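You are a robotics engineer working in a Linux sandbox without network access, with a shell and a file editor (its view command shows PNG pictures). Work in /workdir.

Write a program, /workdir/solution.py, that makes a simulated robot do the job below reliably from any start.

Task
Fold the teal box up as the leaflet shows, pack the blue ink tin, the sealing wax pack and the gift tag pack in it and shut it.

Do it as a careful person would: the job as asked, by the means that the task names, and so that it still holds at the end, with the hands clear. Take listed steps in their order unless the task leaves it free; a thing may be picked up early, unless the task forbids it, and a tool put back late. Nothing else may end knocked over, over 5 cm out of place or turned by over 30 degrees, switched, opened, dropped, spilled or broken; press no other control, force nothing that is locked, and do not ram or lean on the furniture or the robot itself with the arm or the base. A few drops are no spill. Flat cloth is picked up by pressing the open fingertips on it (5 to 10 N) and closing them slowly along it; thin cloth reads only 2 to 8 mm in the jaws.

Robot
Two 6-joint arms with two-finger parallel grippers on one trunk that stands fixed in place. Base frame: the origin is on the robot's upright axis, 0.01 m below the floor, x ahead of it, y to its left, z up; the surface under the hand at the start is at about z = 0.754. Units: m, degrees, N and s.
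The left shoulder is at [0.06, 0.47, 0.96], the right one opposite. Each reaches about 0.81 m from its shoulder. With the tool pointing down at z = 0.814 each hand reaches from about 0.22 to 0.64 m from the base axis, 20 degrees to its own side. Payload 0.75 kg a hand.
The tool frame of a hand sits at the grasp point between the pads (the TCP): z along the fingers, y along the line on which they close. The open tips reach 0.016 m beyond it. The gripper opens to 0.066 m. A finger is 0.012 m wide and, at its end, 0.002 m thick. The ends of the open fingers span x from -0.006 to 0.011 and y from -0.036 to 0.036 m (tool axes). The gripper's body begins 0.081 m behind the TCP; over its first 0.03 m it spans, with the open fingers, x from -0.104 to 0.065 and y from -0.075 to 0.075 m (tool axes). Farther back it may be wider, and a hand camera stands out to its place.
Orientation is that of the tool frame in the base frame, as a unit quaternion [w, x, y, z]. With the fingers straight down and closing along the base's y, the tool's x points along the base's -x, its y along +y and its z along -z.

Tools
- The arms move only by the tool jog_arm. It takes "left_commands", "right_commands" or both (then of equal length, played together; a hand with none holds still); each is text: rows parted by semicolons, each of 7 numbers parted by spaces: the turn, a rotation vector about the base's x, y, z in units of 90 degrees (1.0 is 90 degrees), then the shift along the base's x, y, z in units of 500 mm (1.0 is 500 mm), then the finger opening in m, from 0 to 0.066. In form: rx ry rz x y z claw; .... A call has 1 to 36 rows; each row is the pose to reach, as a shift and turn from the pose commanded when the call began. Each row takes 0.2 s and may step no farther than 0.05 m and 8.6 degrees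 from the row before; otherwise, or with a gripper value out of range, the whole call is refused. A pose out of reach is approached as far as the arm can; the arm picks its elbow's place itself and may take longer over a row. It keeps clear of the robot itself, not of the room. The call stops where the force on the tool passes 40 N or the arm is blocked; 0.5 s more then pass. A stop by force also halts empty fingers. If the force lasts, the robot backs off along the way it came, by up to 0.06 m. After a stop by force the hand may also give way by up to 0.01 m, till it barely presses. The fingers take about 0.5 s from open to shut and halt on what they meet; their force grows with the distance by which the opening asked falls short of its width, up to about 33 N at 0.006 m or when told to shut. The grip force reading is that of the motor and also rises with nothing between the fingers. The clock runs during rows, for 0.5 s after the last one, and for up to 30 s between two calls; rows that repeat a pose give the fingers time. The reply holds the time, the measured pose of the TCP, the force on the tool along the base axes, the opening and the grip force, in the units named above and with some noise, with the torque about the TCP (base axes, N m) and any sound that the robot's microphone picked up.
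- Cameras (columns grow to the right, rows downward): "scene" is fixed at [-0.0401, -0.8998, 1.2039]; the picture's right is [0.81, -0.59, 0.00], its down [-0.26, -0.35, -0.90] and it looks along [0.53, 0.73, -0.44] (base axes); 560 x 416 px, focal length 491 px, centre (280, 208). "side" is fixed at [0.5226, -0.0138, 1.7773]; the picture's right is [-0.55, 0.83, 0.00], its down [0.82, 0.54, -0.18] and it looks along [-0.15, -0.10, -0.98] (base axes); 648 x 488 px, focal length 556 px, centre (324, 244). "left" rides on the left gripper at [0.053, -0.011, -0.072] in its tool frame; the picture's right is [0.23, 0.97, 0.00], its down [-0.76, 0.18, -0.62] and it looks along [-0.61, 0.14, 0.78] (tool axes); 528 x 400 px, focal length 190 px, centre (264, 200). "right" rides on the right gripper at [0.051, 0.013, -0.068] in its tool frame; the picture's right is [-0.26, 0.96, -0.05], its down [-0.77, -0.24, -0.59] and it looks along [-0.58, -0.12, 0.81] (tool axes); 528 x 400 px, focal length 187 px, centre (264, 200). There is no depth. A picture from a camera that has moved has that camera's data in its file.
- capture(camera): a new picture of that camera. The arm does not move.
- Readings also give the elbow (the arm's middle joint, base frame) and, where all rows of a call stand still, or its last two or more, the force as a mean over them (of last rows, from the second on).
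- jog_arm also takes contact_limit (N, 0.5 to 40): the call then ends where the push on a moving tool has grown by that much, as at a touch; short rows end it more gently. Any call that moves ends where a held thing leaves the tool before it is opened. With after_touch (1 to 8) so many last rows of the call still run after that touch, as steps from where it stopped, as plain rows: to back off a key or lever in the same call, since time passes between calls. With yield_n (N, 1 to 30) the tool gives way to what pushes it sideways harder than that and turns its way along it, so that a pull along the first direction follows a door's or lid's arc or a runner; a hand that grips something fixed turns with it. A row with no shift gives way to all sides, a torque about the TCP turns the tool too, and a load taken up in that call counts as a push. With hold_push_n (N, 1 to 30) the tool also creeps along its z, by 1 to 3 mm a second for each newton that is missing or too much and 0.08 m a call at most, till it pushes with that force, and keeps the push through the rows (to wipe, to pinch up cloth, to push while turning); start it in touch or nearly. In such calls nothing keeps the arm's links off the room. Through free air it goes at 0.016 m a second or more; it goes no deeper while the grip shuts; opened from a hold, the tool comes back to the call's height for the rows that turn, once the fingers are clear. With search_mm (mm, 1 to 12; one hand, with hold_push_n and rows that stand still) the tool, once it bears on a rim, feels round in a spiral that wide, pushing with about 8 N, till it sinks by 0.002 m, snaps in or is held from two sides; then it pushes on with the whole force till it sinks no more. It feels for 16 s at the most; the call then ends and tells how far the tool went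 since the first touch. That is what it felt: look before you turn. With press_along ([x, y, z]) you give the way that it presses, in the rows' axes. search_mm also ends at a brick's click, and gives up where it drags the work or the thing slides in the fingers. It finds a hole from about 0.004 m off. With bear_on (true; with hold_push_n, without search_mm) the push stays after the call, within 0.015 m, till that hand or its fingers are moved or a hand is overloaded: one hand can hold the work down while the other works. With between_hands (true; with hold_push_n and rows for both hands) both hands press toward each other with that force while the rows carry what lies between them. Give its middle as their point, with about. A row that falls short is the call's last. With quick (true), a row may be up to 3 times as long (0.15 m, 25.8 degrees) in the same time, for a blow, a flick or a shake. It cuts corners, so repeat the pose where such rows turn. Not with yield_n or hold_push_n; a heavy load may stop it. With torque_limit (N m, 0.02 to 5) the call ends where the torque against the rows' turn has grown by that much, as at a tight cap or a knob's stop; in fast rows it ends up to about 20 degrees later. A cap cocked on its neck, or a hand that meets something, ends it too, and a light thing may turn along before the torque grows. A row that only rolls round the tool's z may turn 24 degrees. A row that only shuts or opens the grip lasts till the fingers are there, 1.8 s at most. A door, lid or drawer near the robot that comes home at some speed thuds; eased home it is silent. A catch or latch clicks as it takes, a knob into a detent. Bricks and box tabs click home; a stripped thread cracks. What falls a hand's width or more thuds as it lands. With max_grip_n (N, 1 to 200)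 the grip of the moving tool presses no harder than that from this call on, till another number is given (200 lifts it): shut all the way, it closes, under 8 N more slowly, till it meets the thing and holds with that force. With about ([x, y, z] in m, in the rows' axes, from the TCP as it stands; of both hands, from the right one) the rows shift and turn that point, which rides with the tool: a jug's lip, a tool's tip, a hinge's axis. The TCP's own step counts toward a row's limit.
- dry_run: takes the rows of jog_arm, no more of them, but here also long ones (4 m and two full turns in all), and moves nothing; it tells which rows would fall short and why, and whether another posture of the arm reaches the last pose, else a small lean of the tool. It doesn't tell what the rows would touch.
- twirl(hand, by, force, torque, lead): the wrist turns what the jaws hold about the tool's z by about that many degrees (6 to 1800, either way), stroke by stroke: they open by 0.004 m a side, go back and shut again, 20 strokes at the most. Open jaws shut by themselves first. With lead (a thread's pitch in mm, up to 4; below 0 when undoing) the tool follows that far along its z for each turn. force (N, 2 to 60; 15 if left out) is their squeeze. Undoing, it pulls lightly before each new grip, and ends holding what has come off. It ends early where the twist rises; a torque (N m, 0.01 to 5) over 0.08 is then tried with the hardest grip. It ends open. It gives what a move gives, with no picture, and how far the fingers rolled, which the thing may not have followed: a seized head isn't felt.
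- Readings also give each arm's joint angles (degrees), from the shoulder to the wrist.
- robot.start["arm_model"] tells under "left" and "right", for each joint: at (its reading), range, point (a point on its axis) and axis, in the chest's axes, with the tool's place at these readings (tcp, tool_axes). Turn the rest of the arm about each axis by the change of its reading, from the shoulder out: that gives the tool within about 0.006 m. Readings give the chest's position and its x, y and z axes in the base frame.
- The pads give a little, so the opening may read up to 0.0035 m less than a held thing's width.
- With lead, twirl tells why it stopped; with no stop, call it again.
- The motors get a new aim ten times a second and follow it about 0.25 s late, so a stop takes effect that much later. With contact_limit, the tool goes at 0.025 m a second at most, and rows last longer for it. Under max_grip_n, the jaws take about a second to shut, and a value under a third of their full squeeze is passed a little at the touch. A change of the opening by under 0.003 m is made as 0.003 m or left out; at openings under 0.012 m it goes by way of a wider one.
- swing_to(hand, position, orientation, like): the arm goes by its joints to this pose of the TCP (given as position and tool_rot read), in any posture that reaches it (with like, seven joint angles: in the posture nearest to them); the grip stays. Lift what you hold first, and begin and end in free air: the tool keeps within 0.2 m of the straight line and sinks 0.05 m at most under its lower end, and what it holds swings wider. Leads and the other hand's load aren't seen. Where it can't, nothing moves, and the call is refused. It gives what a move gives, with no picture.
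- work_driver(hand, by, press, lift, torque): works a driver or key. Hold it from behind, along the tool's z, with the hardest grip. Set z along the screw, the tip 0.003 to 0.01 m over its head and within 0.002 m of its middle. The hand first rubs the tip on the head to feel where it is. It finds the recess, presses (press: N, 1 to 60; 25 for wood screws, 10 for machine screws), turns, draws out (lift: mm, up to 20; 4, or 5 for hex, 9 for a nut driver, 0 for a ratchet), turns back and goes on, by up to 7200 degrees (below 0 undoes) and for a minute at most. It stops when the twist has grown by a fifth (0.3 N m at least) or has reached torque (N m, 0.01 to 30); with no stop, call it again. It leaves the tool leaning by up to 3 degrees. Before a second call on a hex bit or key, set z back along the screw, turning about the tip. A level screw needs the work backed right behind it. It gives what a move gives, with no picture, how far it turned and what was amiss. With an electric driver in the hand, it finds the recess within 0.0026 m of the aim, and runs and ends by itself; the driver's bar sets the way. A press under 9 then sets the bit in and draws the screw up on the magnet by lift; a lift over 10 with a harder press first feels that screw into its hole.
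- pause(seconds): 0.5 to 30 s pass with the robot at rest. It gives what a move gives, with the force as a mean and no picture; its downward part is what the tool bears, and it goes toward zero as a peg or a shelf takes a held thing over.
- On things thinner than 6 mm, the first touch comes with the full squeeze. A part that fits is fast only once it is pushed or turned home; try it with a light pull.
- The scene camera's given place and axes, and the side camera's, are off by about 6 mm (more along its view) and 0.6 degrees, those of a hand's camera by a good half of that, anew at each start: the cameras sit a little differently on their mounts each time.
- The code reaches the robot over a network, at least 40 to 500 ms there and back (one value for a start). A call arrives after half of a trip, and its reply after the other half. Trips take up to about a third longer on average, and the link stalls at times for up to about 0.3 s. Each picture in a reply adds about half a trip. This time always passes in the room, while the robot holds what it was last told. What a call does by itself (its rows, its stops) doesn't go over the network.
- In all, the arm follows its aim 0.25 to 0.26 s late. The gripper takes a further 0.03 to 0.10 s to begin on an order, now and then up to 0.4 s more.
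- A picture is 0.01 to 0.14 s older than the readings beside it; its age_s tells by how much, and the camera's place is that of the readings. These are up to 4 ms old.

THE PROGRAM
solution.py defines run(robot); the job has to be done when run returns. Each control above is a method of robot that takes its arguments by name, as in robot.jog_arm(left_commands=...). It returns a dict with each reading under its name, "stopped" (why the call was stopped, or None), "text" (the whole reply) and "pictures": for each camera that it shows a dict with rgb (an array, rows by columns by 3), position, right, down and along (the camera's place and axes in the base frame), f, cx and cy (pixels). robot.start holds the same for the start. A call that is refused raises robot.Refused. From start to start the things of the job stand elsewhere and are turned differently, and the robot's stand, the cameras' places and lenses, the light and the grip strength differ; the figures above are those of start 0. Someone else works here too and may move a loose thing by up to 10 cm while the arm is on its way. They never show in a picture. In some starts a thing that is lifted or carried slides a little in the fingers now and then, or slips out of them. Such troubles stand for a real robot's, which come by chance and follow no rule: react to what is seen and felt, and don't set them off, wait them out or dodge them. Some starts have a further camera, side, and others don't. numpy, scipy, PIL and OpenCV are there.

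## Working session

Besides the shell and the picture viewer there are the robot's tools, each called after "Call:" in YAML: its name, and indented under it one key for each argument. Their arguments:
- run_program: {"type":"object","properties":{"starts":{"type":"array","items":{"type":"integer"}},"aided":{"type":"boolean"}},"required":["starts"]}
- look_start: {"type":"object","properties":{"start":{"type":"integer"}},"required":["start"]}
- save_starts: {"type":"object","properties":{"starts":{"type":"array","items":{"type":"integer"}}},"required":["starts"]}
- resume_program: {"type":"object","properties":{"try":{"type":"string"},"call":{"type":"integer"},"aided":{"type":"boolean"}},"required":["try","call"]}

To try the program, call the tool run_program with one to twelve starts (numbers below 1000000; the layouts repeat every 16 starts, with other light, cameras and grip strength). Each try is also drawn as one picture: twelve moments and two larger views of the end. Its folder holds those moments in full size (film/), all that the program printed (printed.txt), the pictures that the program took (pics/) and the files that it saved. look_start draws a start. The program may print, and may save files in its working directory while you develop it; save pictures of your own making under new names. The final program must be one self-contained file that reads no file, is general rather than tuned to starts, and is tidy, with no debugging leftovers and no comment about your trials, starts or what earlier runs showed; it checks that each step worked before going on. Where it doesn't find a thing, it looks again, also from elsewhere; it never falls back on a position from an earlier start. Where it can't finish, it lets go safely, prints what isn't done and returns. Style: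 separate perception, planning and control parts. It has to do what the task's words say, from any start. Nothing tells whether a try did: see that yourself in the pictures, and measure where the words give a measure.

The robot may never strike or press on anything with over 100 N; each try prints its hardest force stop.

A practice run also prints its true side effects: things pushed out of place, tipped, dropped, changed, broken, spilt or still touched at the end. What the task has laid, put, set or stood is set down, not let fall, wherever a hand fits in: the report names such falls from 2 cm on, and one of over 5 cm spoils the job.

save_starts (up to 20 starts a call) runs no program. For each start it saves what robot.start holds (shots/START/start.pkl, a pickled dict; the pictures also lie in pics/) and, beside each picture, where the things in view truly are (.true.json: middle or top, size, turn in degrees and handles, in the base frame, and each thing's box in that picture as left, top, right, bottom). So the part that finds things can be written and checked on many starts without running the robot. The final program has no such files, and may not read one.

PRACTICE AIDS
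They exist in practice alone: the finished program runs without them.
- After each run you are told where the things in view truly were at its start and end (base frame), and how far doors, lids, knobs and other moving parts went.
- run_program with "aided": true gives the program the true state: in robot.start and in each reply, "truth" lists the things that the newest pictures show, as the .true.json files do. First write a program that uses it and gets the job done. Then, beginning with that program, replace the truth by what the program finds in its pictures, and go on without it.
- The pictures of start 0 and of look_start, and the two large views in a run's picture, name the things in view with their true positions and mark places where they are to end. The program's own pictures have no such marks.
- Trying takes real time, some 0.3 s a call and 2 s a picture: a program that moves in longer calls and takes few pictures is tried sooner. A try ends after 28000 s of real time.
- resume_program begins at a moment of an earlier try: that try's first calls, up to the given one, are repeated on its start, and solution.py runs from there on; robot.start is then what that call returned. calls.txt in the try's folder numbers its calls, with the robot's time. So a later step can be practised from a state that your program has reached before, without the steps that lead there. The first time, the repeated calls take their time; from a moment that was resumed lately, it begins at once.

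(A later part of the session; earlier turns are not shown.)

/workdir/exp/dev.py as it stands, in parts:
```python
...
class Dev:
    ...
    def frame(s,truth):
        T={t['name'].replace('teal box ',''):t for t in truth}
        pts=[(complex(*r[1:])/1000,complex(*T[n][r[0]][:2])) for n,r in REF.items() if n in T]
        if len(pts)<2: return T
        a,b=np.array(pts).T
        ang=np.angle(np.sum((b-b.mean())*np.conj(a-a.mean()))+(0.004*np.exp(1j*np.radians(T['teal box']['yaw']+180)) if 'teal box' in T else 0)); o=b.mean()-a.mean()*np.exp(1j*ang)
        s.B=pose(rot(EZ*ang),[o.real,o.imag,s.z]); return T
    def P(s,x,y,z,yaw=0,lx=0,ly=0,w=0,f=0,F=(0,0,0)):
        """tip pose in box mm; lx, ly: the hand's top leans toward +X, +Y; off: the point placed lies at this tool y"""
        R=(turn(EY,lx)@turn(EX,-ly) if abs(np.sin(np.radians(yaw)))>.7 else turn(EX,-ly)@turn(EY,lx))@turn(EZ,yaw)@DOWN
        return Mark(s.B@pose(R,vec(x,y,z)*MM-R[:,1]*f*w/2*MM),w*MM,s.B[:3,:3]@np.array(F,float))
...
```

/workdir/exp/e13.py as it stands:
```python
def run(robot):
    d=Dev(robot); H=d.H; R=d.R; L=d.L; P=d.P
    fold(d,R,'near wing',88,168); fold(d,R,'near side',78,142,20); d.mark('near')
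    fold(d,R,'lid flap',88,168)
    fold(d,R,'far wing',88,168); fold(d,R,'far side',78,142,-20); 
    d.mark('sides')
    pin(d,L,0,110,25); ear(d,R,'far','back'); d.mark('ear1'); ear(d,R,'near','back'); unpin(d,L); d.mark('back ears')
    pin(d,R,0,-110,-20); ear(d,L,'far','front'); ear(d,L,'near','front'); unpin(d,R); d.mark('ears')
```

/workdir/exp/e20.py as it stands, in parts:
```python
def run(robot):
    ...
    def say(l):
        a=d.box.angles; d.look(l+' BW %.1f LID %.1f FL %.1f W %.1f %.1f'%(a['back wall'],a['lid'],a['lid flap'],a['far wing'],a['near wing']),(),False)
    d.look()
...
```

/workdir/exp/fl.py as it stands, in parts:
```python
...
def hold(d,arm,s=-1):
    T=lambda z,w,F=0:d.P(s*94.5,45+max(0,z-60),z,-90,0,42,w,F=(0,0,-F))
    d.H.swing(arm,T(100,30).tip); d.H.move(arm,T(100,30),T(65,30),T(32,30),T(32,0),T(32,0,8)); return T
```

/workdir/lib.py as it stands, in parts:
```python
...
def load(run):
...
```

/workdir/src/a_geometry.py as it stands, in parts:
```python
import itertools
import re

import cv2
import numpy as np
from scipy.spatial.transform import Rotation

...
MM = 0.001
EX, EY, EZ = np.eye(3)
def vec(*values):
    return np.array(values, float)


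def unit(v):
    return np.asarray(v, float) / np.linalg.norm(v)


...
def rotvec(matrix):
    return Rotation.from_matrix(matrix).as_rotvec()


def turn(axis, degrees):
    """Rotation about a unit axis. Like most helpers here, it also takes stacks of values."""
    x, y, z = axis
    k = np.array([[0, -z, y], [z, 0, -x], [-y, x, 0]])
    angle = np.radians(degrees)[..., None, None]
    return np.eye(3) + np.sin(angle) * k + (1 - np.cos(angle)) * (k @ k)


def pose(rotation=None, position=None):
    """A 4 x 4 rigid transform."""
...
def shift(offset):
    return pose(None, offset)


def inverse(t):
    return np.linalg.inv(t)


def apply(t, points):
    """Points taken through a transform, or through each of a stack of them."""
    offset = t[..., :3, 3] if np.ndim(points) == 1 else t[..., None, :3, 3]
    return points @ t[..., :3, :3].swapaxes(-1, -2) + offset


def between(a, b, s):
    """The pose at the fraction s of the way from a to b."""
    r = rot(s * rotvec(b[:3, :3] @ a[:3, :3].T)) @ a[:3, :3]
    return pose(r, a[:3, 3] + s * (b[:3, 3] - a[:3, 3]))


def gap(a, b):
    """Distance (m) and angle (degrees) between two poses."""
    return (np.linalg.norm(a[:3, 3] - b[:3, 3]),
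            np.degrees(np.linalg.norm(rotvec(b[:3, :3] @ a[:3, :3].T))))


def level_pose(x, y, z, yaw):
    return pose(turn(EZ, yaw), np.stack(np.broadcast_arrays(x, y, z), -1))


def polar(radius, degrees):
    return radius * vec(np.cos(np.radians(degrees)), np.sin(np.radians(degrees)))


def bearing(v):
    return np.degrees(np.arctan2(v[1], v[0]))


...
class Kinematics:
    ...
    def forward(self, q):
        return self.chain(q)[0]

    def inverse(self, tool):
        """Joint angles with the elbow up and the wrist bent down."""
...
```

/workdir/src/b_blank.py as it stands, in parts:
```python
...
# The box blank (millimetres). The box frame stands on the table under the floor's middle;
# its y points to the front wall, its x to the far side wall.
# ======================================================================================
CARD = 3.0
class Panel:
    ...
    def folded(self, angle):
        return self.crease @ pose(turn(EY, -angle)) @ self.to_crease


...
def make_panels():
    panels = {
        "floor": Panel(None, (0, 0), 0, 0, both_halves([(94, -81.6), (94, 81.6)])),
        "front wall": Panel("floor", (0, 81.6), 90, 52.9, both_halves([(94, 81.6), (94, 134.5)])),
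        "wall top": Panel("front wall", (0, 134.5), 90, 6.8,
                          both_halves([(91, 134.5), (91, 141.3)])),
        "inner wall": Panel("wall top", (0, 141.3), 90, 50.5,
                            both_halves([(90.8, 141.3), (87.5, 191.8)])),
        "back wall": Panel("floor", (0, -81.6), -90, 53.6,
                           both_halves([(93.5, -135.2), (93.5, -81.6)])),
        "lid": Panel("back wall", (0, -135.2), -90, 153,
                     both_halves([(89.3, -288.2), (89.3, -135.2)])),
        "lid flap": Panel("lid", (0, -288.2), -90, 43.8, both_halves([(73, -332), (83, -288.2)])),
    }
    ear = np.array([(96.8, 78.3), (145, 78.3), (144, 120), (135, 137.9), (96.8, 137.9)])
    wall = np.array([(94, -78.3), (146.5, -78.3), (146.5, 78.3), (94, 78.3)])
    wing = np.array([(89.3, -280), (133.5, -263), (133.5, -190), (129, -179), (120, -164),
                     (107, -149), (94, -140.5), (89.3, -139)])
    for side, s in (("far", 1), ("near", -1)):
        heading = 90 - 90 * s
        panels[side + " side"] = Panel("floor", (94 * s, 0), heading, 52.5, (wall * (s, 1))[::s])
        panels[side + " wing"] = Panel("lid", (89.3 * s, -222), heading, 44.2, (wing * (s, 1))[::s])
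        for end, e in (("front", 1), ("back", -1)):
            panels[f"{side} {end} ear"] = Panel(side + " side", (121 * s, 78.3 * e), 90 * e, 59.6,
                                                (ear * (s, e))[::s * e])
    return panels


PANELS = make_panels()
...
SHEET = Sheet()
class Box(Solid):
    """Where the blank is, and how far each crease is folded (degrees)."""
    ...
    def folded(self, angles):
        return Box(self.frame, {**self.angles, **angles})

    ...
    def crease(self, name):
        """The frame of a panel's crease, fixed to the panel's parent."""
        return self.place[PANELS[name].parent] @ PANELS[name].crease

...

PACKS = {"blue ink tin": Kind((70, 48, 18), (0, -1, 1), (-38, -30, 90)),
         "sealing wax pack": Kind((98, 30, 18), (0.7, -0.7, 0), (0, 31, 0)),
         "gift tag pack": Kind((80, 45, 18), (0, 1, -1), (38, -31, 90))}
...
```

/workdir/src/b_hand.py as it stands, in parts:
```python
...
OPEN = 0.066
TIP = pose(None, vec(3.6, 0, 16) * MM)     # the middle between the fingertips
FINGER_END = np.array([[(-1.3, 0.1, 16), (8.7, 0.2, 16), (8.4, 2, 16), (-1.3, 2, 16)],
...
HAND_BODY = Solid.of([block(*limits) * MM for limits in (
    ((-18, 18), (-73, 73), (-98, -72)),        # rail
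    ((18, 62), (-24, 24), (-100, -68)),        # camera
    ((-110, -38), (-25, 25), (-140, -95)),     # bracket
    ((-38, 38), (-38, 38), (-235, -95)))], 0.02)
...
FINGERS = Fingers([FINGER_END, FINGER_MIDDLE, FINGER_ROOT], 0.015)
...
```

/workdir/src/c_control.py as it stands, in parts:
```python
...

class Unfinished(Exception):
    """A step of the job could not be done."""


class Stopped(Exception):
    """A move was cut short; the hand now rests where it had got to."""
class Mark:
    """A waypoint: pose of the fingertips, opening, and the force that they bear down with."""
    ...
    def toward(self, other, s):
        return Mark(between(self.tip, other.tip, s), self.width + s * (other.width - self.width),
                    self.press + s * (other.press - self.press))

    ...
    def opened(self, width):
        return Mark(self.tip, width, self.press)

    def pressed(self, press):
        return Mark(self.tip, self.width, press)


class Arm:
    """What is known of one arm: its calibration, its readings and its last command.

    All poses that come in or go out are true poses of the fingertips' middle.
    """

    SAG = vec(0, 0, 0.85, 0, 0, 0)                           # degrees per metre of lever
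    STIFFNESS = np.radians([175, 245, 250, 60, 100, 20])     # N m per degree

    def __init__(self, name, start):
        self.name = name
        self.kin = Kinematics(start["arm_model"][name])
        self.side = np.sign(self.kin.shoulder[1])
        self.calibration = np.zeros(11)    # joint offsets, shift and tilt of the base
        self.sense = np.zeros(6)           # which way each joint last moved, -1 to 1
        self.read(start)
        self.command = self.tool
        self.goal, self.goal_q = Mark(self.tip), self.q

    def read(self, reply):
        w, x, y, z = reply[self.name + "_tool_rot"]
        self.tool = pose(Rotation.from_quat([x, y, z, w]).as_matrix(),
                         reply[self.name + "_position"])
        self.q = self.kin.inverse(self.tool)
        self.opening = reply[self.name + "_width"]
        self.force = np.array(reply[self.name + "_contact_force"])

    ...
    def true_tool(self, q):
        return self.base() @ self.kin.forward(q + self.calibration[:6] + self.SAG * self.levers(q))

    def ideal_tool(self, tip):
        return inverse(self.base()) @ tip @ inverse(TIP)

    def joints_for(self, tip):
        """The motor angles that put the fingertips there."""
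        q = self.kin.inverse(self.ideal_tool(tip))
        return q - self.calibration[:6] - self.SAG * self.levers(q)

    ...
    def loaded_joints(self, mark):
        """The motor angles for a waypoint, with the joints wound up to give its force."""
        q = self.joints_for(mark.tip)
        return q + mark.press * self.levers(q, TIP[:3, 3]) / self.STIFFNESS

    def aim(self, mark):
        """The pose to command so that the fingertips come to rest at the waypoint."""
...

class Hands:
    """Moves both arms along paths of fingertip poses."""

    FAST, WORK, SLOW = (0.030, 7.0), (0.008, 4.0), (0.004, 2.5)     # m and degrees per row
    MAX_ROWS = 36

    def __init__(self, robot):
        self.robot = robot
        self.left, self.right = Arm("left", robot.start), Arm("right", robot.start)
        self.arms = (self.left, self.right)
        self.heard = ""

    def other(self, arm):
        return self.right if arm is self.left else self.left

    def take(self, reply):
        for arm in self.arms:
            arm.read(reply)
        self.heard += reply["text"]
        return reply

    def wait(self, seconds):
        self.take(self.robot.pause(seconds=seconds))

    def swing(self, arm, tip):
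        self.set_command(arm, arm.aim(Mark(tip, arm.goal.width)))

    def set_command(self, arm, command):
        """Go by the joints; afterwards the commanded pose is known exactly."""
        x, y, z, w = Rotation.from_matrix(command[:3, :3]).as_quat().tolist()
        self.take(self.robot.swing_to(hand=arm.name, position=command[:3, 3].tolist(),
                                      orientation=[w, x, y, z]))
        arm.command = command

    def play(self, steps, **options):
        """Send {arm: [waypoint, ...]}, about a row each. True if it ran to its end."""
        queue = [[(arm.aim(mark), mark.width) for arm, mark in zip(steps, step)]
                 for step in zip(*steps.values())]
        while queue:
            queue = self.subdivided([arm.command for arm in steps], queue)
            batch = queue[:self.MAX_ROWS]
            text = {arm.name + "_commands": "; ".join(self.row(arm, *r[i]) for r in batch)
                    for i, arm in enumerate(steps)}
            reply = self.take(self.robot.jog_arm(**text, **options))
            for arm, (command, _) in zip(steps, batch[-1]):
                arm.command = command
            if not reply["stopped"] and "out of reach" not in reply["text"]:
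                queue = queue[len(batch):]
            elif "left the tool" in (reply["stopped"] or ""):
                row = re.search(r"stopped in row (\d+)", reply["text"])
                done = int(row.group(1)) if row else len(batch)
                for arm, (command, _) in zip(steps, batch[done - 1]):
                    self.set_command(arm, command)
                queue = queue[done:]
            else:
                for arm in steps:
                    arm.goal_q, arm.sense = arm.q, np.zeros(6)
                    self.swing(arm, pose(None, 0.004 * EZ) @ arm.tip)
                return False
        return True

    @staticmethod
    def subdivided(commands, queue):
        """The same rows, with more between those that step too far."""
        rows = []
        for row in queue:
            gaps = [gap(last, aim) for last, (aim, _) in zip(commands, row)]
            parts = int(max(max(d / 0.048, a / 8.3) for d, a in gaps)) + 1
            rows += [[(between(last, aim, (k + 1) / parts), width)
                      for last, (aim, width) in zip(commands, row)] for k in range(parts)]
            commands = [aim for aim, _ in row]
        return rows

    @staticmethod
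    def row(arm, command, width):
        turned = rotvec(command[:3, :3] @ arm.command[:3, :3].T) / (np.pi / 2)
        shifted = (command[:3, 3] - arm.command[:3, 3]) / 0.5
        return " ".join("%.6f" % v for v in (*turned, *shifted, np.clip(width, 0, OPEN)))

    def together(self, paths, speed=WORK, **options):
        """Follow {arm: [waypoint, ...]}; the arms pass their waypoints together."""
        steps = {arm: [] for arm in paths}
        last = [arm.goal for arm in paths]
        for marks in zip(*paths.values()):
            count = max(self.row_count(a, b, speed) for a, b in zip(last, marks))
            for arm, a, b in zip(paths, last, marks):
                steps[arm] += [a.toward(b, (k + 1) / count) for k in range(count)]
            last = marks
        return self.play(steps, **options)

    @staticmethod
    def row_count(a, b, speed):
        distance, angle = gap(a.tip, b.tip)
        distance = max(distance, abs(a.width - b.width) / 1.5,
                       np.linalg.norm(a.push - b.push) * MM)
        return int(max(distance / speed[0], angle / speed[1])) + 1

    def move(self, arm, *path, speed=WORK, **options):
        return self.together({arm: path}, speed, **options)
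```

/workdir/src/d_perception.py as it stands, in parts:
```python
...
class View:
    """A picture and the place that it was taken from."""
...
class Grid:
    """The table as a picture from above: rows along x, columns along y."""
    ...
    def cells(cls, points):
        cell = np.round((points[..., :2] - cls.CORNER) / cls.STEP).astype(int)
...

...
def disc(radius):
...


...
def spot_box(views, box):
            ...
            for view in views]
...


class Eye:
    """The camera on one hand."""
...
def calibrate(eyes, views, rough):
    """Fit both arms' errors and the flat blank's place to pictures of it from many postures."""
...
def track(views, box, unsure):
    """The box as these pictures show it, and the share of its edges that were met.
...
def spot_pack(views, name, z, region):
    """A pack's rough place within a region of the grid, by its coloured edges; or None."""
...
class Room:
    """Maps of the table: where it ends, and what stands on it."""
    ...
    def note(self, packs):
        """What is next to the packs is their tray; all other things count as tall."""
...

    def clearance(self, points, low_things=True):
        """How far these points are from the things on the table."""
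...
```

View /workdir/tmp/m.png

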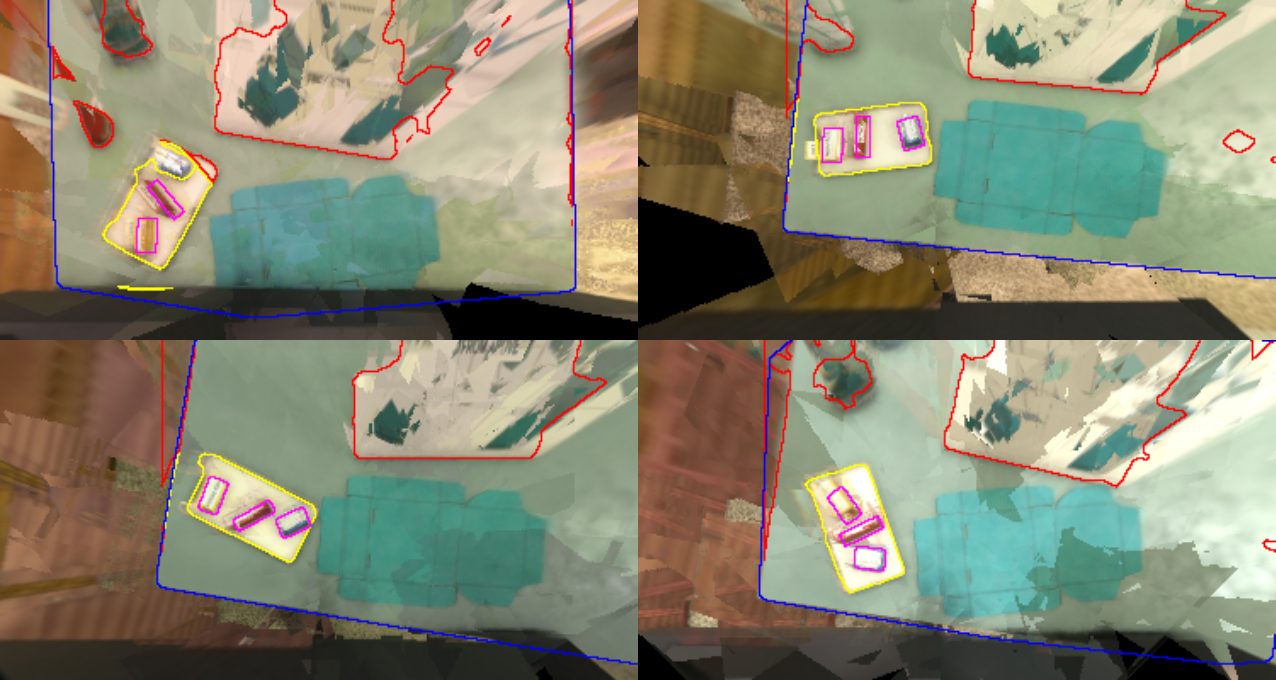

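```bash
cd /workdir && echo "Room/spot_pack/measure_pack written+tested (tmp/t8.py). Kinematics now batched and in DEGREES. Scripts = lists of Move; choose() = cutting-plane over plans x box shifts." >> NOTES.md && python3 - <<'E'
p='src/b_blank.py'; s=open(p).read()
s=s.replace("(0, -1, 1), (-38","(0, -1.6, 1.6), (-38").replace("(0.7, -0.7, 0)","(1, -1, 0)")
open(p,'w').write(s)
p='src/a_geometry.py'; s=open(p).read()
s=s.replace("import itertools\nimport re\n","import re\nfrom itertools import product\n").replace("from scipy.spatial.transform","from scipy.spatial.distance import cdist\nfrom scipy.spatial.transform")
open(p,'w').write(s)

p='src/b_hand.py'; s=open(p).read()
s=s.replace("TIP = pose(None, vec(3.6, 0, 16) * MM)","TIP = shift(vec(3.6, 0, 16) * MM)")
s+='''

class HandPoints:
    """Points on the edges of a whole hand, or only on its corners."""

    def __init__(self, corners_only):
        solids = HAND_BODY, FINGERS.shut
        keep = ~np.vstack([solid.halves for solid in solids]).any(1) | (not corners_only)
        self.shut = np.vstack([solid.points for solid in solids])[keep] - TIP[:3, 3]
        self.spread = np.vstack([0 * HAND_BODY.points, np.sign(FINGERS.shut.points) * EY / 2])[keep]

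    def at(self, mark):
        return apply(mark.tip, self.shut + np.asarray(mark.width)[..., None, None] * self.spread)


HAND_CORNERS, HAND_EDGES = HandPoints(True), HandPoints(False)
'''
open(p,'w').write(s)

p='src/c_control.py'; s=open(p).read()
s=s.replace('''class Arm:
''','''class Move:
    """A line of a script: one hand passes these waypoints, then holds still for some seconds.

    grip limits the squeeze. With gauge, the force at its end corrects the presses that follow.
    """

    def __init__(self, arm, *marks, speed=WORK, hold=0, grip=200, gauge=False):
        self.arm, self.marks, self.speed, self.hold = arm, marks, speed, hold
        self.grip, self.gauge = grip, gauge


class Travel(Move):
    """A move by any way through free air; with no waypoint, to the hand's parking place."""


class Arm:
''',1)
s=s.replace('''class Unfinished(''','''FAST, BRISK, WORK, SLOW = (0.04, 8), (0.012, 7), (0.008, 4), (0.004, 2.5)     # m, degrees a row


class Unfinished(''',1)
s=s.replace('''        self.read(start)
''','''        self.press_gain = 1.0
        self.read(start)
''',1).replace("q + mark.press * self.levers","q + self.press_gain * mark.press * self.levers")
s=s[:s.index('class Hands')]+'''class Hands:
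    """Moves the arms along paths of fingertip poses."""

    MAX_ROWS = 36

    def __init__(self, robot):
        self.robot = robot
        self.arms = self.left, self.right = Arm("left", robot.start), Arm("right", robot.start)
        self.clicks = 0

    def other(self, arm):
        return self.right if arm is self.left else self.left

    def take(self, reply):
        for arm in self.arms:
            arm.read(reply)
        self.clicks += sum(line.count("click") for line in re.findall("heard:.*", reply["text"]))
        return reply

    def run(self, move):
        self.follow(move.arm, move.marks, move.speed, move.grip)
        if move.gauge:
            move.arm.press_gain = np.clip(2 - move.arm.force[2] / move.marks[-1].press, 0.85, 1.2)
        if move.hold:
            self.take(self.robot.pause(seconds=move.hold))

    def settle(self, arm):
        """Take the present pose as the aim, so that the hand no longer bears on anything."""
        arm.goal_q, arm.sense = arm.q, np.zeros(6)
        self.set_command(arm, arm.aim(Mark(arm.tip, arm.goal.width).raised(0.003)))

    def set_command(self, arm, command):
        """Go by the joints; afterwards the commanded pose is known exactly."""
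        x, y, z, w = Rotation.from_matrix(command[:3, :3]).as_quat().tolist()
        try:
            self.take(self.robot.swing_to(hand=arm.name, position=command[:3, 3].tolist(),
                                          orientation=[w, x, y, z]))
            arm.command = command
        except self.robot.Refused:
            arm.command = arm.tool

    def follow(self, arm, marks, speed, grip=200):
        rows = self.rows(arm, marks, speed)
        while rows:
            rows = self.subdivided(arm.command, rows)
            batch = rows[:self.MAX_ROWS]
            text = "; ".join(self.written(arm.command, row) for row in batch)
            reply = self.take(self.robot.jog_arm(max_grip_n=grip, **{arm.name + "_commands": text}))
            stop = re.search(r"stopped in row (\\d+)", reply["text"])
            done = int(stop.group(1)) if stop else len(batch)
            last, rows = rows[done - 1], rows[done:]
            arm.command = last.tip
            if "out of reach" in reply["text"]:
                self.set_command(self.other(arm), self.other(arm).command)
            elif not reply["stopped"]:
                continue
            elif "left the tool" in reply["stopped"]:     # card that slid off a finger
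                self.set_command(arm, last.tip)
                continue
            arm.goal = arm.goal.opened(last.width)
            self.settle(arm)
            raise Stopped(reply["stopped"] or "out of reach")

    @staticmethod
    def rows(arm, marks, speed):
        """The tool poses and openings to command."""
        rows = []
        for mark in marks:
            last = arm.goal
            distance, angle = gap(last.tip, mark.tip)
            distance = max(distance, abs(last.width - mark.width) / 1.5,
                           abs(last.press - mark.press) * MM)
            count = int(max(distance / speed[0], angle / speed[1])) + 1
            steps = [last.toward(mark, (k + 1) / count) for k in range(count)]
            rows += [Mark(arm.aim(step), step.width) for step in steps]
        return rows

    @staticmethod
    def subdivided(command, rows):
        """The same rows, with more between those that step too far."""
        more = []
        for last, row in zip([Mark(command, rows[0].width)] + rows, rows):
            distance, angle = gap(last.tip, row.tip)
            count = int(max(distance / 0.049, angle / 8.5)) + 1
            more += [last.toward(row, (k + 1) / count) for k in range(count)]
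        return more

    @staticmethod
    def written(command, row):
        turned = rotvec(row.tip[:3, :3] @ command[:3, :3].T) / (np.pi / 2)
        shifted = (row.tip[:3, 3] - command[:3, 3]) / 0.5
        return " ".join("%.6f" % v for v in (*turned, *shifted, np.clip(row.width, 0, OPEN)))
'''
open(p,'w').write(s)
E
cat > src/e_plan.py <<'E'


# ======================================================================================
# Planning: where the hands can go, and where the box has to be for that
# ======================================================================================

DOWN = np.diag([-1.0, 1, -1])      # fingers down, closing along y
REACH = 0.598                      # from the shoulder to the wrist
TRUNK = vec(0.182, 0.836)          # a hand stays ahead of this x or above this z
AMPLE = 0.025                      # more leeway than this is no better


def wrist_offset(arm, tip):
    return apply(arm.ideal_tool(tip), -arm.kin.HAND * EZ) - arm.kin.shoulder


def leeway(arm, mark, room, low_things=True):
    """How far (m) a waypoint is from the arm's limits, the robot's trunk and the room's things."""
    q, points = arm.loaded_joints(mark), HAND_CORNERS.at(mark)
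    told = HAND_CORNERS.at(Mark(arm.kin.forward(q) @ TIP, mark.width))
    clear = [(told[..., ::2] - TRUNK).max(-1),
             (points[..., ::2] - TRUNK).max(-1) + 0.015,
             np.linalg.norm((points - arm.kin.shoulder)[..., :2], axis=-1) - 0.12,
             room.clearance(points, low_things),
             np.where(points[..., 2] < room.z + 0.01, room.to_edge[Grid.cells(points)], 1)]
    return np.min([np.min(clear, (0, -1)),
                   REACH - np.linalg.norm(wrist_offset(arm, mark.tip), axis=-1),
                   0.004 * (np.minimum(q - arm.kin.low, arm.kin.high - q).min(-1) - 2)], 0)


class Plan:
    """One way to do a step: its script, and what speaks against it (as metres of leeway)."""

    def __init__(self, script, cost=0.0, limit=AMPLE):
        first = script[0]
        roll = first.arm.joints_for(first.marks[0].tip)[5] - first.arm.q[5]
        self.script, self.arm, self.cost = script, first.arm, cost + 1e-5 * abs(roll)
        self.limit = min(limit, self.between_hands() - 0.012)

    def between_hands(self):
        least, near = 1.0, {}
        for move in self.script:
            near.pop(move.arm, None)
            for other, mark in product(near.values(), move.marks):
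                least = min(least, cdist(HAND_EDGES.at(other), HAND_EDGES.at(mark)).min())
            if move.marks:
                near[move.arm] = move.marks[-1]
        return least

    def tightest(self, room, displacement):
        """The least leeway with the box displaced so, and the arm and waypoint that have it."""
        found = []
        for arm in {move.arm for move in self.script}:
            marks = [mark for move in self.script if move.arm is arm for mark in move.marks]
            values = leeway(arm, stacked(marks).moved(displacement), room)
            found.append((values.min(), arm, marks[values.argmin()]))
        return min(found, key=lambda entry: entry[0])


def stacked(marks):
    return Mark(np.array([mark.tip for mark in marks]), np.array([mark.width for mark in marks]),
                np.array([[mark.press] for mark in marks]))


STAY = np.eye(4)[None], vec(AMPLE), vec(0)


def displacements(box, room):
    """Where the box could be slid to: the transforms, its leeway there, and their cost."""
    x, y, yaw = np.mgrid[0.25:0.5:0.005, -0.38:0.08:0.02, -20:31:5].reshape(3, -1)
    moves = level_pose(x, y, room.z, yaw) @ inverse(box.frame)
    outline = box.points[SHEET.lower_cut[::3]]
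    points = apply(moves, outline)
    corners = apply(moves @ box.frame, np.c_[PANELS["floor"].outline, np.zeros(4)] * MM)
    halfway = room.clearance((points + outline) / 2).min(1) - min(0, room.clearance(outline).min())
    limit = np.min([2 * room.clearance(points).min(1) - 0.006,
                    np.where(halfway < 0, halfway, 1),
                    points[..., 0].min(1) - 0.15,
                    room.to_edge[Grid.cells(points)].min(1) + 0.06,
                    room.to_edge[Grid.cells(corners)].min(1) - 0.015], 0)
    cost = 0.008 + 0.03 * np.linalg.norm(points - outline, axis=-1).mean(1)
    return [np.concatenate([stay, new[limit > 0]]) for stay, new in zip(STAY, (moves, limit, cost))]


def choose(plans, room, options=STAY):
    """The best pair of a plan and a displacement of the box, and its leeway.

    Each pair has an upper bound on its leeway. The most promising one is checked in full; if it
    falls short, its tightest waypoint lowers that plan's bounds for all displacements.
    """
    moves, limit, cost = options
    bound = np.minimum.outer([plan.limit for plan in plans], limit)
    cost = np.add.outer([plan.cost for plan in plans], cost)
    while True:
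        p, m = np.unravel_index((np.minimum(bound, 5 * bound) - cost).argmax(), bound.shape)
        least, arm, mark = plans[p].tightest(room, moves[m])
        if least > bound[p, m] - 1e-6:
            return plans[p], moves[m], bound[p, m]
        bound[p] = np.minimum(bound[p], leeway(arm, mark.moved(moves), room))
        bound[p, m] = least


def within_reach(arm, tip):
    """The pose, drawn toward the shoulder if it is too far."""
    wrist = wrist_offset(arm, tip)
    excess = np.hypot(*wrist[:2]) - np.sqrt(max((REACH - 0.002) ** 2 - wrist[2] ** 2, 0))
    return shift(-max(excess, 0) * unit(wrist * (1, 1, 0))) @ tip


def route(arm, goal, tops, load=np.zeros((0, 3))):
    """Waypoints to a goal: straight by the joints, but lifted over what stands in the way.

    load holds points of what the hand carries, in the frame of the fingertips.
    """
    first, last = arm.joints_for(arm.goal.tip), arm.joints_for(goal.tip)
    count = int(np.max(np.abs(last - first) / (15, 15, 20, 30, 30, 30))) + 1
    tips = arm.true_tool(np.linspace(first, last, 6 * count + 1)) @ TIP
    points = np.concatenate([HAND_EDGES.at(Mark(tips)), apply(tips, load)], 1)
    lacks = (cv2.dilate(tops, disc(4))[Grid.cells(points)] + 0.01 - points[..., 2]).max(1)
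    lifts = np.array([lacks[max(6 * k - 5, 0):6 * k + 6].max() for k in range(count + 1)])
    lifts = np.minimum(np.maximum.accumulate(lifts), np.maximum.accumulate(lifts[::-1])[::-1])
    marks = [Mark(within_reach(arm, shift(max(lift, 0) * EZ) @ tip), goal.width)
             for lift, tip in zip(lifts, tips[::6])]
    return [marks[0].opened(arm.goal.width)] * int(lifts[0] > 0) + marks[1:] + [goal]


def leaning(arm, target, lean):
    """The turn that leans a hand at this place toward its shoulder."""
    return turn(unit(np.cross(EZ, arm.kin.shoulder - target)), lean)


def gaze(axes, target, height):
    """The pose with these axes whose camera, that much higher, has the target in clear view."""
    ray = axes @ vec(-0.25, 0, 1)
    return pose(axes, target + ray * height / ray[2]) @ shift(vec(-0.052, 0, 0.07)) @ TIP


def survey_poses(arm, frame):
    """Views of the blank and its surroundings in very different postures of the arm."""
    # target (mm in the box frame), roll, lean, lean to the side, height of the camera
    table = {"right": [(0, 0, 50, 0, 0, 300), (110, -80, 50, 15, -15, 300),
                       (70, -400, 10, 10, 0, 320), (0, -200, -50, 0, 0, 200),
                       (60, -240, -140, 0, 0, 180), (80, 40, -80, 0, 15, 180),
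                       (-50, 60, 0, -15, 0, 180), (0, -20, 140, 35, 0, 200),
                       (-50, -230, 120, 0, 10, 180), (70, -110, 80, 25, -25, 190)],
             "left": [(0, 100, 70, 15, 0, 300), (120, 230, 50, 15, -15, 300),
                      (40, 380, 30, 5, 0, 340), (0, 150, -25, 0, 0, 240),
                      (0, 110, -25, 35, 0, 180), (-50, 130, -110, 10, 0, 190),
                      (40, 90, -110, 35, 10, 190), (0, 140, 150, 15, 0, 200),
                      (-40, 150, 65, 0, 15, 180), (50, 80, 65, 35, -15, 180)]}
    for x, y, roll, lean, sideways, height in table[arm.name]:
        target = apply(frame, vec(x, y, 0) * MM)
        axes = (turn(EZ, bearing(target - arm.kin.shoulder)) @ turn(EY, -lean)
                @ turn(EX, arm.side * sideways) @ turn(EZ, arm.side * roll) @ DOWN)
        tip = within_reach(arm, gaze(axes, target, height * MM))
        tip[0, 3] = max(tip[0, 3], 0.25)
        yield Mark(tip)


def viewpoints(arms, room, frame, height, spread):
    """An arm, and two poses that show it a frame's origin from either side along its x."""
    target, best = frame[:3, 3], []
    for arm, lean, roll in product(arms, range(0, 41, 8), (90, -90, 55, -55, 125, -125)):
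        axes = leaning(arm, target, lean) @ turn(EZ, bearing(frame[:3, 0]) + roll) @ DOWN
        tips = [gaze(axes, target + s * spread * frame[:3, 0], height) for s in (1, -1)]
        tips.sort(key=lambda tip: gap(tip, arm.goal.tip)[0])
        worth = (min(0.01, leeway(arm, Mark(np.array(tips)), room).min()) - 1e-4 * lean
                 - 1e-5 * abs(arm.joints_for(tips[0])[5] - arm.q[5]) - 0.001 * (abs(roll) != 90))
        best.append((worth, arm, [Mark(within_reach(arm, tip)) for tip in tips]))
    return max(best, key=lambda entry: entry[0])[1:]
E
cat > src/f_strokes.py <<'E'


# ======================================================================================
# Planning: the strokes that fold the box (millimetres)
# ======================================================================================

SIDES = {"far": 1, "near": -1}


def stance(box, place, yaw, lean=0.0, width=0.0, press=0.0, sideways=0.0):
    """Fingertips at a place in the box frame. The hand leans to the front, and to the far side."""
    axes = turn(EX, -lean) @ turn(EY, sideways) @ turn(EZ, yaw) @ DOWN
    return Mark(box.frame @ pose(axes, vec(*place) * MM), width * MM, press)


def on_panel(box, name, x, y):
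    """Where a point of the flat blank now is, in the box frame."""
    return apply(inverse(box.frame) @ box.place[name], vec(x, y, CARD / 2) * MM) / MM


class Hold:
    """A hand's way in to holding the card, and the same way out."""

    def __init__(self, arm, *marks):
        self.mark = marks[-1]
        self.approach, self.take = Travel(arm, marks[0]), Move(arm, *marks[1:], speed=BRISK)
        self.release = Move(arm, *marks[-2::-1], speed=BRISK)
        self.begin, self.end = [self.approach, self.take], [self.release, Travel(arm)]


def pin(box, arm, x, y, yaw, lean, width=50, press=20):
    """Both fingertips bear down on flat card."""
    down = stance(box, (x, y, CARD + 5 * abs(np.sin(np.radians(lean)))), yaw, lean, width)
    return Hold(arm, down.raised(0.07), down.raised(0.004), down, down.pressed(press))


def wall_grip(box, arm, side, y, yaw, lean=0):
    """The fingers hold a side wall by its faces."""
    around = stance(box, on_panel(box, side + " side", 126 * SIDES[side], y), yaw, lean, 30)
    return Hold(arm, around.raised(0.045), around, around.opened(0))


def slides(box, hands, displacement):
    """Ways to move the box over the table: by a raised side wall, else under the fingertips."""
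    moved = box.moved(displacement @ box.frame)

    def carried(cost, hold, arm, *how):
        here, there = hold(box, arm, *how), hold(moved, arm, *how)
        return Plan([*here.begin, Move(arm, there.mark), there.release], cost)

    for arm, yaw, lean in product(hands.arms, (90, -90), (0, 30)):
        for side in SIDES:
            if box.angles[side + " side"] > 70:
                yield carried(1e-4 * lean, wall_grip, arm, side, 0, yaw, lean * arm.side)
        yield carried(0.022 + 1e-4 * lean, pin, arm, 0, -30, yaw, lean * arm.side, 66, 6)


class Fold:
    """One hand's strokes at a crease whose parent panel lies on the table.

    The inner fingertip pins the parent, `inset` from the crease. The hand tilts inward about it,
    and the outer finger carries the panel round. The card springs back by about half, so each
    stroke starts with the inner fingertip farther in and goes farther round.
    """

    PRESS = 20.0
    MAX_TILT = 48.0

    def __init__(self, box, name, arm, along, flipped):
        self.frame = box.crease(name) @ shift(along * MM * EY)
        self.depth, self.angle, self.arm = PANELS[name].depth, box.angles[name], arm
        self.roll = turn(EZ, 180 * flipped)

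    def mark(self, inset, tilt, width, press=PRESS, lift=0.0, squeeze=0.0):
        axes = turn(EY, -tilt) @ turn(EZ, 90) @ DOWN
        height = CARD / 2 + lift + 2 * np.sin(np.radians(max(tilt, 0)))
        middle = vec(-inset, 0, height) - axes[:, 1] * width / 2
        return Mark(self.frame @ pose(axes @ self.roll, middle * MM), (width - squeeze) * MM, press)

    def outer_face(self, inset, angle, radius):
        """A point of the panel's outer face, as seen from the inner fingertip."""
        return polar(radius, angle) + polar(CARD / 2, angle - 90) + vec(inset, -CARD / 2)

    def span(self, inset):
        return self.outer_face(inset, self.angle, self.depth)[0]

    def carry_edge(self, inset, last, tilt=0.0):
        """(tilt, width) pairs that keep the panel's edge on one spot of the outer finger."""
        spot = self.outer_face(inset, self.angle, self.depth) @ polar(1, tilt + 90)
        for angle in np.linspace(self.angle, last, int((last - self.angle) / 7) + 2):
            edge = self.outer_face(inset, angle, self.depth)
            tilt = bearing(edge) - np.degrees(np.arcsin(min(1, spot / np.linalg.norm(edge))))
            tilt = min(tilt, self.MAX_TILT)
            yield tilt, edge @ polar(1, tilt) - 0.09 * edge @ polar(1, tilt + 90)

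    def carry_face(self, inset, last):
        """(tilt, width) pairs that keep the outer fingertip on one spot of the panel's face."""
        for angle in np.linspace(85, last, 8):
            spot = self.outer_face(inset, angle, 0.63 * self.depth) - vec(0, 1)
            yield bearing(spot), np.linalg.norm(spot)

    def stroke(self, last):
        if self.angle < 20:
            return self.pinch()
        return self.by_edge(min(last, 120, self.angle + 75)) if self.angle < 55 else self.by_face(last)

    def pinch(self):
        """The flat panel is lifted by friction: its cut edge is squeezed while the hand tilts."""
        inset = min(14, 63 - self.depth)
        span = self.span(inset)
        tilt = -np.degrees(2.9 / span)
        arc = list(self.carry_edge(inset, self.angle + 52, tilt))
        up = [self.mark(inset, t, w - min(t / 8, 4), 26 - t / 6, squeeze=9) for t, w in arc[2:]]
        back = [self.mark(inset, arc[-1][0], arc[-1][1] + 6, 10),
                self.mark(inset, arc[-1][0] - 20, 66, 10)]
        return [*self.enter(inset, tilt, min(66, span + 5)),
                Move(self.arm, self.mark(inset, tilt, span, squeeze=8), speed=SLOW, grip=6),
                Move(self.arm, self.mark(inset, tilt + 4, span, 26, squeeze=8), speed=SLOW, grip=6,
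                     gauge=True),
                Move(self.arm, self.mark(inset, tilt + 6, span, 26, squeeze=12), speed=SLOW, grip=14),
                Move(self.arm, *up, speed=(0.01, 4), grip=14), self.leave(inset, back)]

    def by_edge(self, last):
        inset = min(24, 63 - self.span(0))
        path = [self.mark(inset, *pair) for pair in self.carry_edge(inset, last)]
        return [*self.enter(inset, 0, min(66, self.span(inset) + 6)),
                Move(self.arm, *path, speed=BRISK), self.leave(inset, path[:3:-1])]

    def by_face(self, last):
        inset = min(self.depth - 4, 68 - self.span(0))
        path = [self.mark(inset, *pair)
                for pair in ((15, min(66, inset + 24)), *self.carry_face(inset, last))]
        return [*self.enter(inset, 0, 66), Move(self.arm, *path, speed=BRISK, hold=10),
                self.leave(inset, path[::-1])]

    def enter(self, inset, tilt, width):
        top = self.depth * np.sin(np.radians(min(self.angle, 90))) + 12
        first = min(inset, width - self.span(0) - 4)
        return [Travel(self.arm, self.mark(first, tilt, width, 0, top)),
                Move(self.arm, self.mark(first, tilt, width, 0, max(top - 20, 4)),
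                     self.mark((first + inset) / 2, tilt, width, 0, 2),
                     self.mark(inset, tilt, width, 0), self.mark(inset, tilt, width))]

    def leave(self, inset, back):
        return Move(self.arm, *back, self.mark(inset, 0, 66, 5), self.mark(inset, 0, 66, 0),
                    self.mark(inset, 0, 66, 0, 8), self.mark(15, 0, 66, 0, self.depth + 12),
                    speed=BRISK)


def folds(box, hands, name, last):
    places = (0, 25, -25, 52, -52) if name.endswith("side") else (0, 22, -22)
    for arm, along, flipped in product(hands.arms, places, (0, 1)):
        yield Plan(Fold(box, name, arm, along, flipped).stroke(last), 1e-4 * abs(along))


def ear_twists(box, hands, name):
    """One hand pins the blank; the other takes an ear by its faces and turns it far in."""
    side, end, _ = name.split()
    s, (e, last, hold) = SIDES[side], {"front": (1, 142, 15), "back": (-1, 155, 8)}[end]
    wall, first = side + " side", box.angles[name]
    places = {angle: on_panel(box.folded({name: angle, wall: 86}), name, 124 * s, 114 * e)
              for angle in np.linspace(first, last, 19)}
    for arm, yaw in product(hands.arms, (90, -90)):
        around = stance(box, on_panel(box, name, 124 * s, 114 * e), yaw + s * e * first, width=30)
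        grip = Hold(arm, around.raised(0.045), around, around.opened(0))
        arc = {angle: stance(box, place, yaw + s * e * angle) for angle, place in places.items()}
        back = [mark for angle, mark in arc.items() if angle > 88][::-1]
        free = back[-1].opened(0.025)
        helper = hands.other(arm)
        for x, pin_yaw, lean in product((0, -50 * s), (90, -90), (30, 42)):
            held = pin(box, helper, x, 172 * helper.side, pin_yaw, lean * helper.side)
            yield Plan([grip.approach, *held.begin, grip.take,
                        Move(arm, *arc.values(), speed=(0.01, 9), hold=hold),
                        Move(arm, *back, free, free.raised(0.045), speed=(0.012, 9)), *held.end],
                       4e-5 * abs(x) + 1e-4 * lean)


def rocks(box, hands):
    """The front panels are pinned and the rest is tipped up, which breaks the crease between."""
    hinge = box.frame @ shift(PANELS["front wall"].crease[:3, 3])
    for side, yaw, x, pin_yaw, lean in product(SIDES, (90, -90), (0, 30), (90, -90), (28, 42)):
        grip = wall_grip(box, hands.right, side, -25, yaw)
        held = pin(box, hands.left, -x * SIDES[side], 112, pin_yaw, lean, press=18)
        arc = [Mark(pose(turn(hinge[:3, 0], -angle / 2) @ grip.mark.tip[:3, :3],
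                         (hinge @ pose(turn(EX, -angle)) @ inverse(hinge) @ grip.mark.tip)[:3, 3]), 0)
               for angle in np.linspace(0, 54, 7)]
        yield Plan([grip.approach, *held.begin, grip.take, Move(hands.right, *arc, hold=6),
                    Move(hands.right, *arc[:2:-1]), *held.end, Move(hands.right, *arc[2::-1]),
                    grip.release], 0.006 * (side == "far") + 1e-4 * (x + lean))


class FrontRoll:
    """The left hand raises the front wall and rolls its upper panels over, down to the slots."""

    def __init__(self, box, hands, yaw, sideways):
        self.box, self.hands, self.yaw, self.sideways = box, hands, yaw, sideways

    @staticmethod
    def spot(wall, roll, along):
        """(y, z) on the inner wall's outer face, given the front wall's angle and the roll."""
        return (vec(81.6, CARD / 2) + polar(PANELS["front wall"].depth, wall)
                + polar(PANELS["wall top"].depth, wall + min(roll, 90))
                + polar(along, wall + roll) + polar(CARD / 2, wall + roll - 90))

    def middle(self, place, lean, width, press=0):
        return stance(self.box, (0, *place), self.yaw, lean, width, press, self.sideways)

    def inner_tip(self, place, lean, width, press=0):
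        return self.middle(place + polar(width / 2, -lean), lean, width, press)

    def astride(self, roll):
        inner = self.spot(91, roll, 40)
        across = vec(82.5, 17) - inner
        return self.inner_tip(inner, max(4, -bearing(across)), np.linalg.norm(across), 3)

    def script(self):
        arm, first = self.hands.left, self.box.angles["front wall"]
        held = pin(self.box, self.hands.right, 0, -15, -90, -28, 10, 22)
        walls = np.linspace(first, 90, 8)
        under = [self.spot(wall, 0, 47) - polar(23, max(wall, 68)) + (2, 0) for wall in walls]
        lift = [self.inner_tip(place, min(45, 35 + (wall - first) / 2), 4)
                for wall, place in zip(walls, under)]
        bend = [self.inner_tip(vec(y, z), 42, 66, press)
                for y, z, press in ((72, 85, 0), (62, 81, 1), (57, 72, 3), (57, 63, 4), (57, 55, 5))]
        low = 78.2, 14
        ratchet = [Move(arm, self.middle(low, 4, 10), self.middle(low, 4, 0)),
                   Move(arm, *[self.middle(low, -6, 0, 6)] * 3, speed=(0.004, 1.5)),
                   Move(arm, self.middle(low, -3, 15), self.middle(low, 4, 15))]
        return [Travel(arm, self.inner_tip(under[0] + (35, 55), 35, 4)), *held.begin,
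                Move(arm, self.inner_tip(under[0] + (15, 3), 35, 4), *lift),
                *[Move(arm, mark) for mark in bend[:-1]], Move(arm, bend[-1], hold=2),
                Move(arm, self.inner_tip(vec(33, 56), 38, 66, 2)), Move(arm, self.astride(92)),
                *held.end,
                *[Move(arm, self.astride(roll - 7), self.astride(roll))
                  for roll in (110, 125, 140, 152)],
                *ratchet * 3, Move(arm, self.middle(low, 0, 60), self.middle((78, 80), 0, 60))]


def front_rolls(box, hands):
    for yaw, sideways in product((0, 180), (0, -12, -24)):
        yield Plan(FrontRoll(box, hands, yaw, sideways).script(), 8e-4 * abs(sideways))


def tab_presses(box, hands):
    """Both fingertips bear down on the front wall's top, which drives the tabs home."""
    for arm, yaw in product(hands.arms, (90, -90)):
        top = stance(box, (0, 77, 57), yaw, width=40)
        yield Plan([Travel(arm, top.raised(0.025)), Move(arm, top, top.pressed(20), hold=5),
                    Move(arm, top, top.raised(0.025))])


def steady(box, arm, side):
    """A hand that leans out of the lid's way holds a side wall down."""
    marks = [stance(box, (94.5 * SIDES[side], y, z), -90, 42, 22)
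             for y, z in ((130, 78), (68, 66), (45, 32))]
    return Hold(arm, *marks, marks[-1].opened(0), marks[-1].opened(0).pressed(8))


def back_raisings(box, hands):
    """The right hand takes the lid by its flap and swings it up, and the back wall with it."""
    def mark(wall, lid, yaw, width=0, out=0):
        raised = box.folded({"back wall": wall, "lid": lid})
        lean = box.angles["lid flap"] - 90 + 0.85 * wall
        return stance(box, on_panel(raised, "lid flap", 0, -310 - out), yaw, lean, width)

    first, lid = box.angles["back wall"], box.angles["lid"]
    for side, yaw in product(SIDES, (0, 180)):
        held = steady(box, hands.left, side)
        grip = Hold(hands.right, mark(first, lid, yaw, 30, 45), mark(first, lid, yaw, 30),
                    mark(first, lid, yaw))
        up = [mark(wall, min(10, (wall - first) / 2), yaw) for wall in np.linspace(first, 90, 10)]
        down = [mark(wall, (wall - 45) / 5, yaw) for wall in (80, 68, 56, 45)]
        yield Plan([grip.approach, *held.begin, grip.take,
                    Move(hands.right, *up, speed=(0.015, 5), hold=12),
                    Move(hands.right, *down, mark(45, 0, yaw, 30), mark(45, 0, yaw, 30, 45),
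                         speed=(0.015, 5)), *held.end])


def on_lid(wall, lid, along):
    """(y, z) on the lid's outer face."""
    return (vec(-81.6, CARD / 2) + polar(PANELS["back wall"].depth, 180 - wall)
            + polar(along, 180 - wall - lid) + polar(CARD / 2, 270 - wall - lid))


def shuttings(box, hands):
    """The right hand pushes the lid over from behind while the left one tucks its flap in."""
    def push(place, lean, press=0):
        return stance(box, (0, *(place - polar(5, lean))), -90, -lean, 50, press)

    def tuck(place):
        return stance(box, (0, *place), -90, 45, 50)

    left, right = hands.arms
    behind = [on_lid(wall, 0, 153) - polar(22, 180 - max(wall, 57))
              for wall in np.linspace(box.angles["back wall"], 90, 6)]
    over = [push(on_lid(91, lid, 120), 50 - 0.3 * lid) for lid in (15, 30, 45, 56, 66, 72, 78)]
    edge = [vec(-81.6, 55) + polar(153, 24) + polar(44, 24 - flap) - polar(14, 68) + (5, -2)
            for flap in np.linspace(box.angles["lid flap"], 85, 5)]
    shut = push(on_lid(90, 90, 120), 27)
    for side in SIDES:
        held = steady(box, left, side)
        yield Plan([Travel(right, push(behind[0] + (-50, 70), 50)), *held.begin,
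                    Move(right, *[push(place, 50) for place in (behind[0] + (-40, 0), *behind)],
                         *over[:3], speed=(0.012, 5)),
                    held.release, Move(left, tuck((130, 85))), Move(right, *over[3:5]),
                    Move(left, tuck(edge[0] + (15, 0)), *map(tuck, edge), tuck((76, 70)),
                         tuck((69, 75))),
                    Move(right, *over[5:]), Move(left, tuck((100, 80)), tuck((160, 110)), speed=FAST),
                    Move(right, shut, shut.pressed(8), hold=15), Travel(left),
                    Move(right, shut, shut.raised(0.06))])
E
cat > src/h_job.py <<'E'


# ======================================================================================
# The job
# ======================================================================================

class Bench:
    """Ties perception, planning and control together: knows where things are, and gets about."""

    def __init__(self, robot):
        self.robot, self.hands = robot, Hands(robot)
        self.eyes = {arm: Eye(arm, robot.start["pictures"][arm.name]) for arm in self.hands.arms}
        self.box = self.room = None

    def tops(self):
        """The height of whatever a travelling hand has to pass over."""
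        tops = np.where(Grid.points(0)[..., 0] < TRUNK[0], TRUNK[1], 0)
        return np.max([tops, self.room.tops(), Grid.tops(self.box)], 0) if self.room else tops

    def travel(self, arm, mark=None):
        arm.press_gain = 1.0
        mark = mark or Mark(pose(DOWN, (0.3, 0.4 * arm.side, 1.0)))
        if gap(arm.goal.tip, mark.tip) > (1e-4, 0):
            self.hands.follow(arm, route(arm, mark, self.tops()), FAST)

    def perform(self, script):
        """Play a script. If it is stopped, let go and tell so."""
        try:
            self.travel(self.hands.other(script[0].arm))
            for move in script:
                if isinstance(move, Travel):
                    self.travel(move.arm, *move.marks)
                else:
                    self.hands.run(move)
            return True
        except Stopped:
            self.let_go()
            return False

    def let_go(self):
        """Open both hands, draw them back out of the work and park them."""
        arms = sorted(self.hands.arms, key=lambda arm: -arm.tip[2, 3])
        for arm in arms:
            with suppress(Stopped):
                if arm.tip[2, 3] < 0.99:
                    here = Mark(arm.tip)
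                    back = Mark(here.tip @ shift(-0.03 * EZ)).raised(0.04)
                    self.hands.follow(arm, [here, Mark(within_reach(arm, back.tip))], WORK)
        for arm in arms:
            with suppress(Stopped):
                self.travel(arm)

    def picture(self, arm):
        return self.eyes[arm].view(self.robot.capture(camera=arm.name)["pictures"][arm.name])

    def pictures(self, arm, marks):
        views = []
        for mark in marks:
            with suppress(Stopped):
                self.travel(self.hands.other(arm))
                self.travel(arm, mark)
            views.append(self.picture(arm))
        return views

    def overview(self):
        """Pictures of the whole working area from high above."""
        return [view for arm in self.hands.arms for view in self.pictures(arm, [
            Mark(within_reach(arm, pose(turn(EZ, 60 * arm.side) @ DOWN, (x, y * arm.side, 1.03))))
            for x, y in ((0.33, 0.08), (0.42, 0.2), (0.4, 0.36))])]

    def survey(self):
        """Find the blank, calibrate both arms on it, and map the table."""
        for arm in self.hands.arms:
            self.hands.settle(arm)
        for arm in sorted(self.hands.arms, key=lambda arm: -abs(arm.tip[1, 3])):
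            self.travel(arm)
        flat = Box(shift(0.745 * EZ))
        rough = spot_box([View(picture) for picture in self.robot.start["pictures"].values()], flat)
        for _ in range(3):
            if rough:
                views = [view for arm in self.hands.arms
                         for view in self.pictures(arm, survey_poses(arm, rough.frame))]
                self.box, met = calibrate(list(self.eyes.values()), views, rough)
                if np.median(met) > 0.45:
                    break
            rough = spot_box(self.overview(), flat)
        else:
            raise Unfinished("the flat box was not found")
        self.room = Room(views, self.box)
        self.packs = {name: spot_pack(views, name, self.room.z, self.room.to_edge > -0.03)
                      for name in PACKS}
        self.room.note(filter(None, self.packs.values()))

    def look(self, arms, frame, unsure, height=0.2):
        """See where the box is now, from over a place on it; unsure as for track."""
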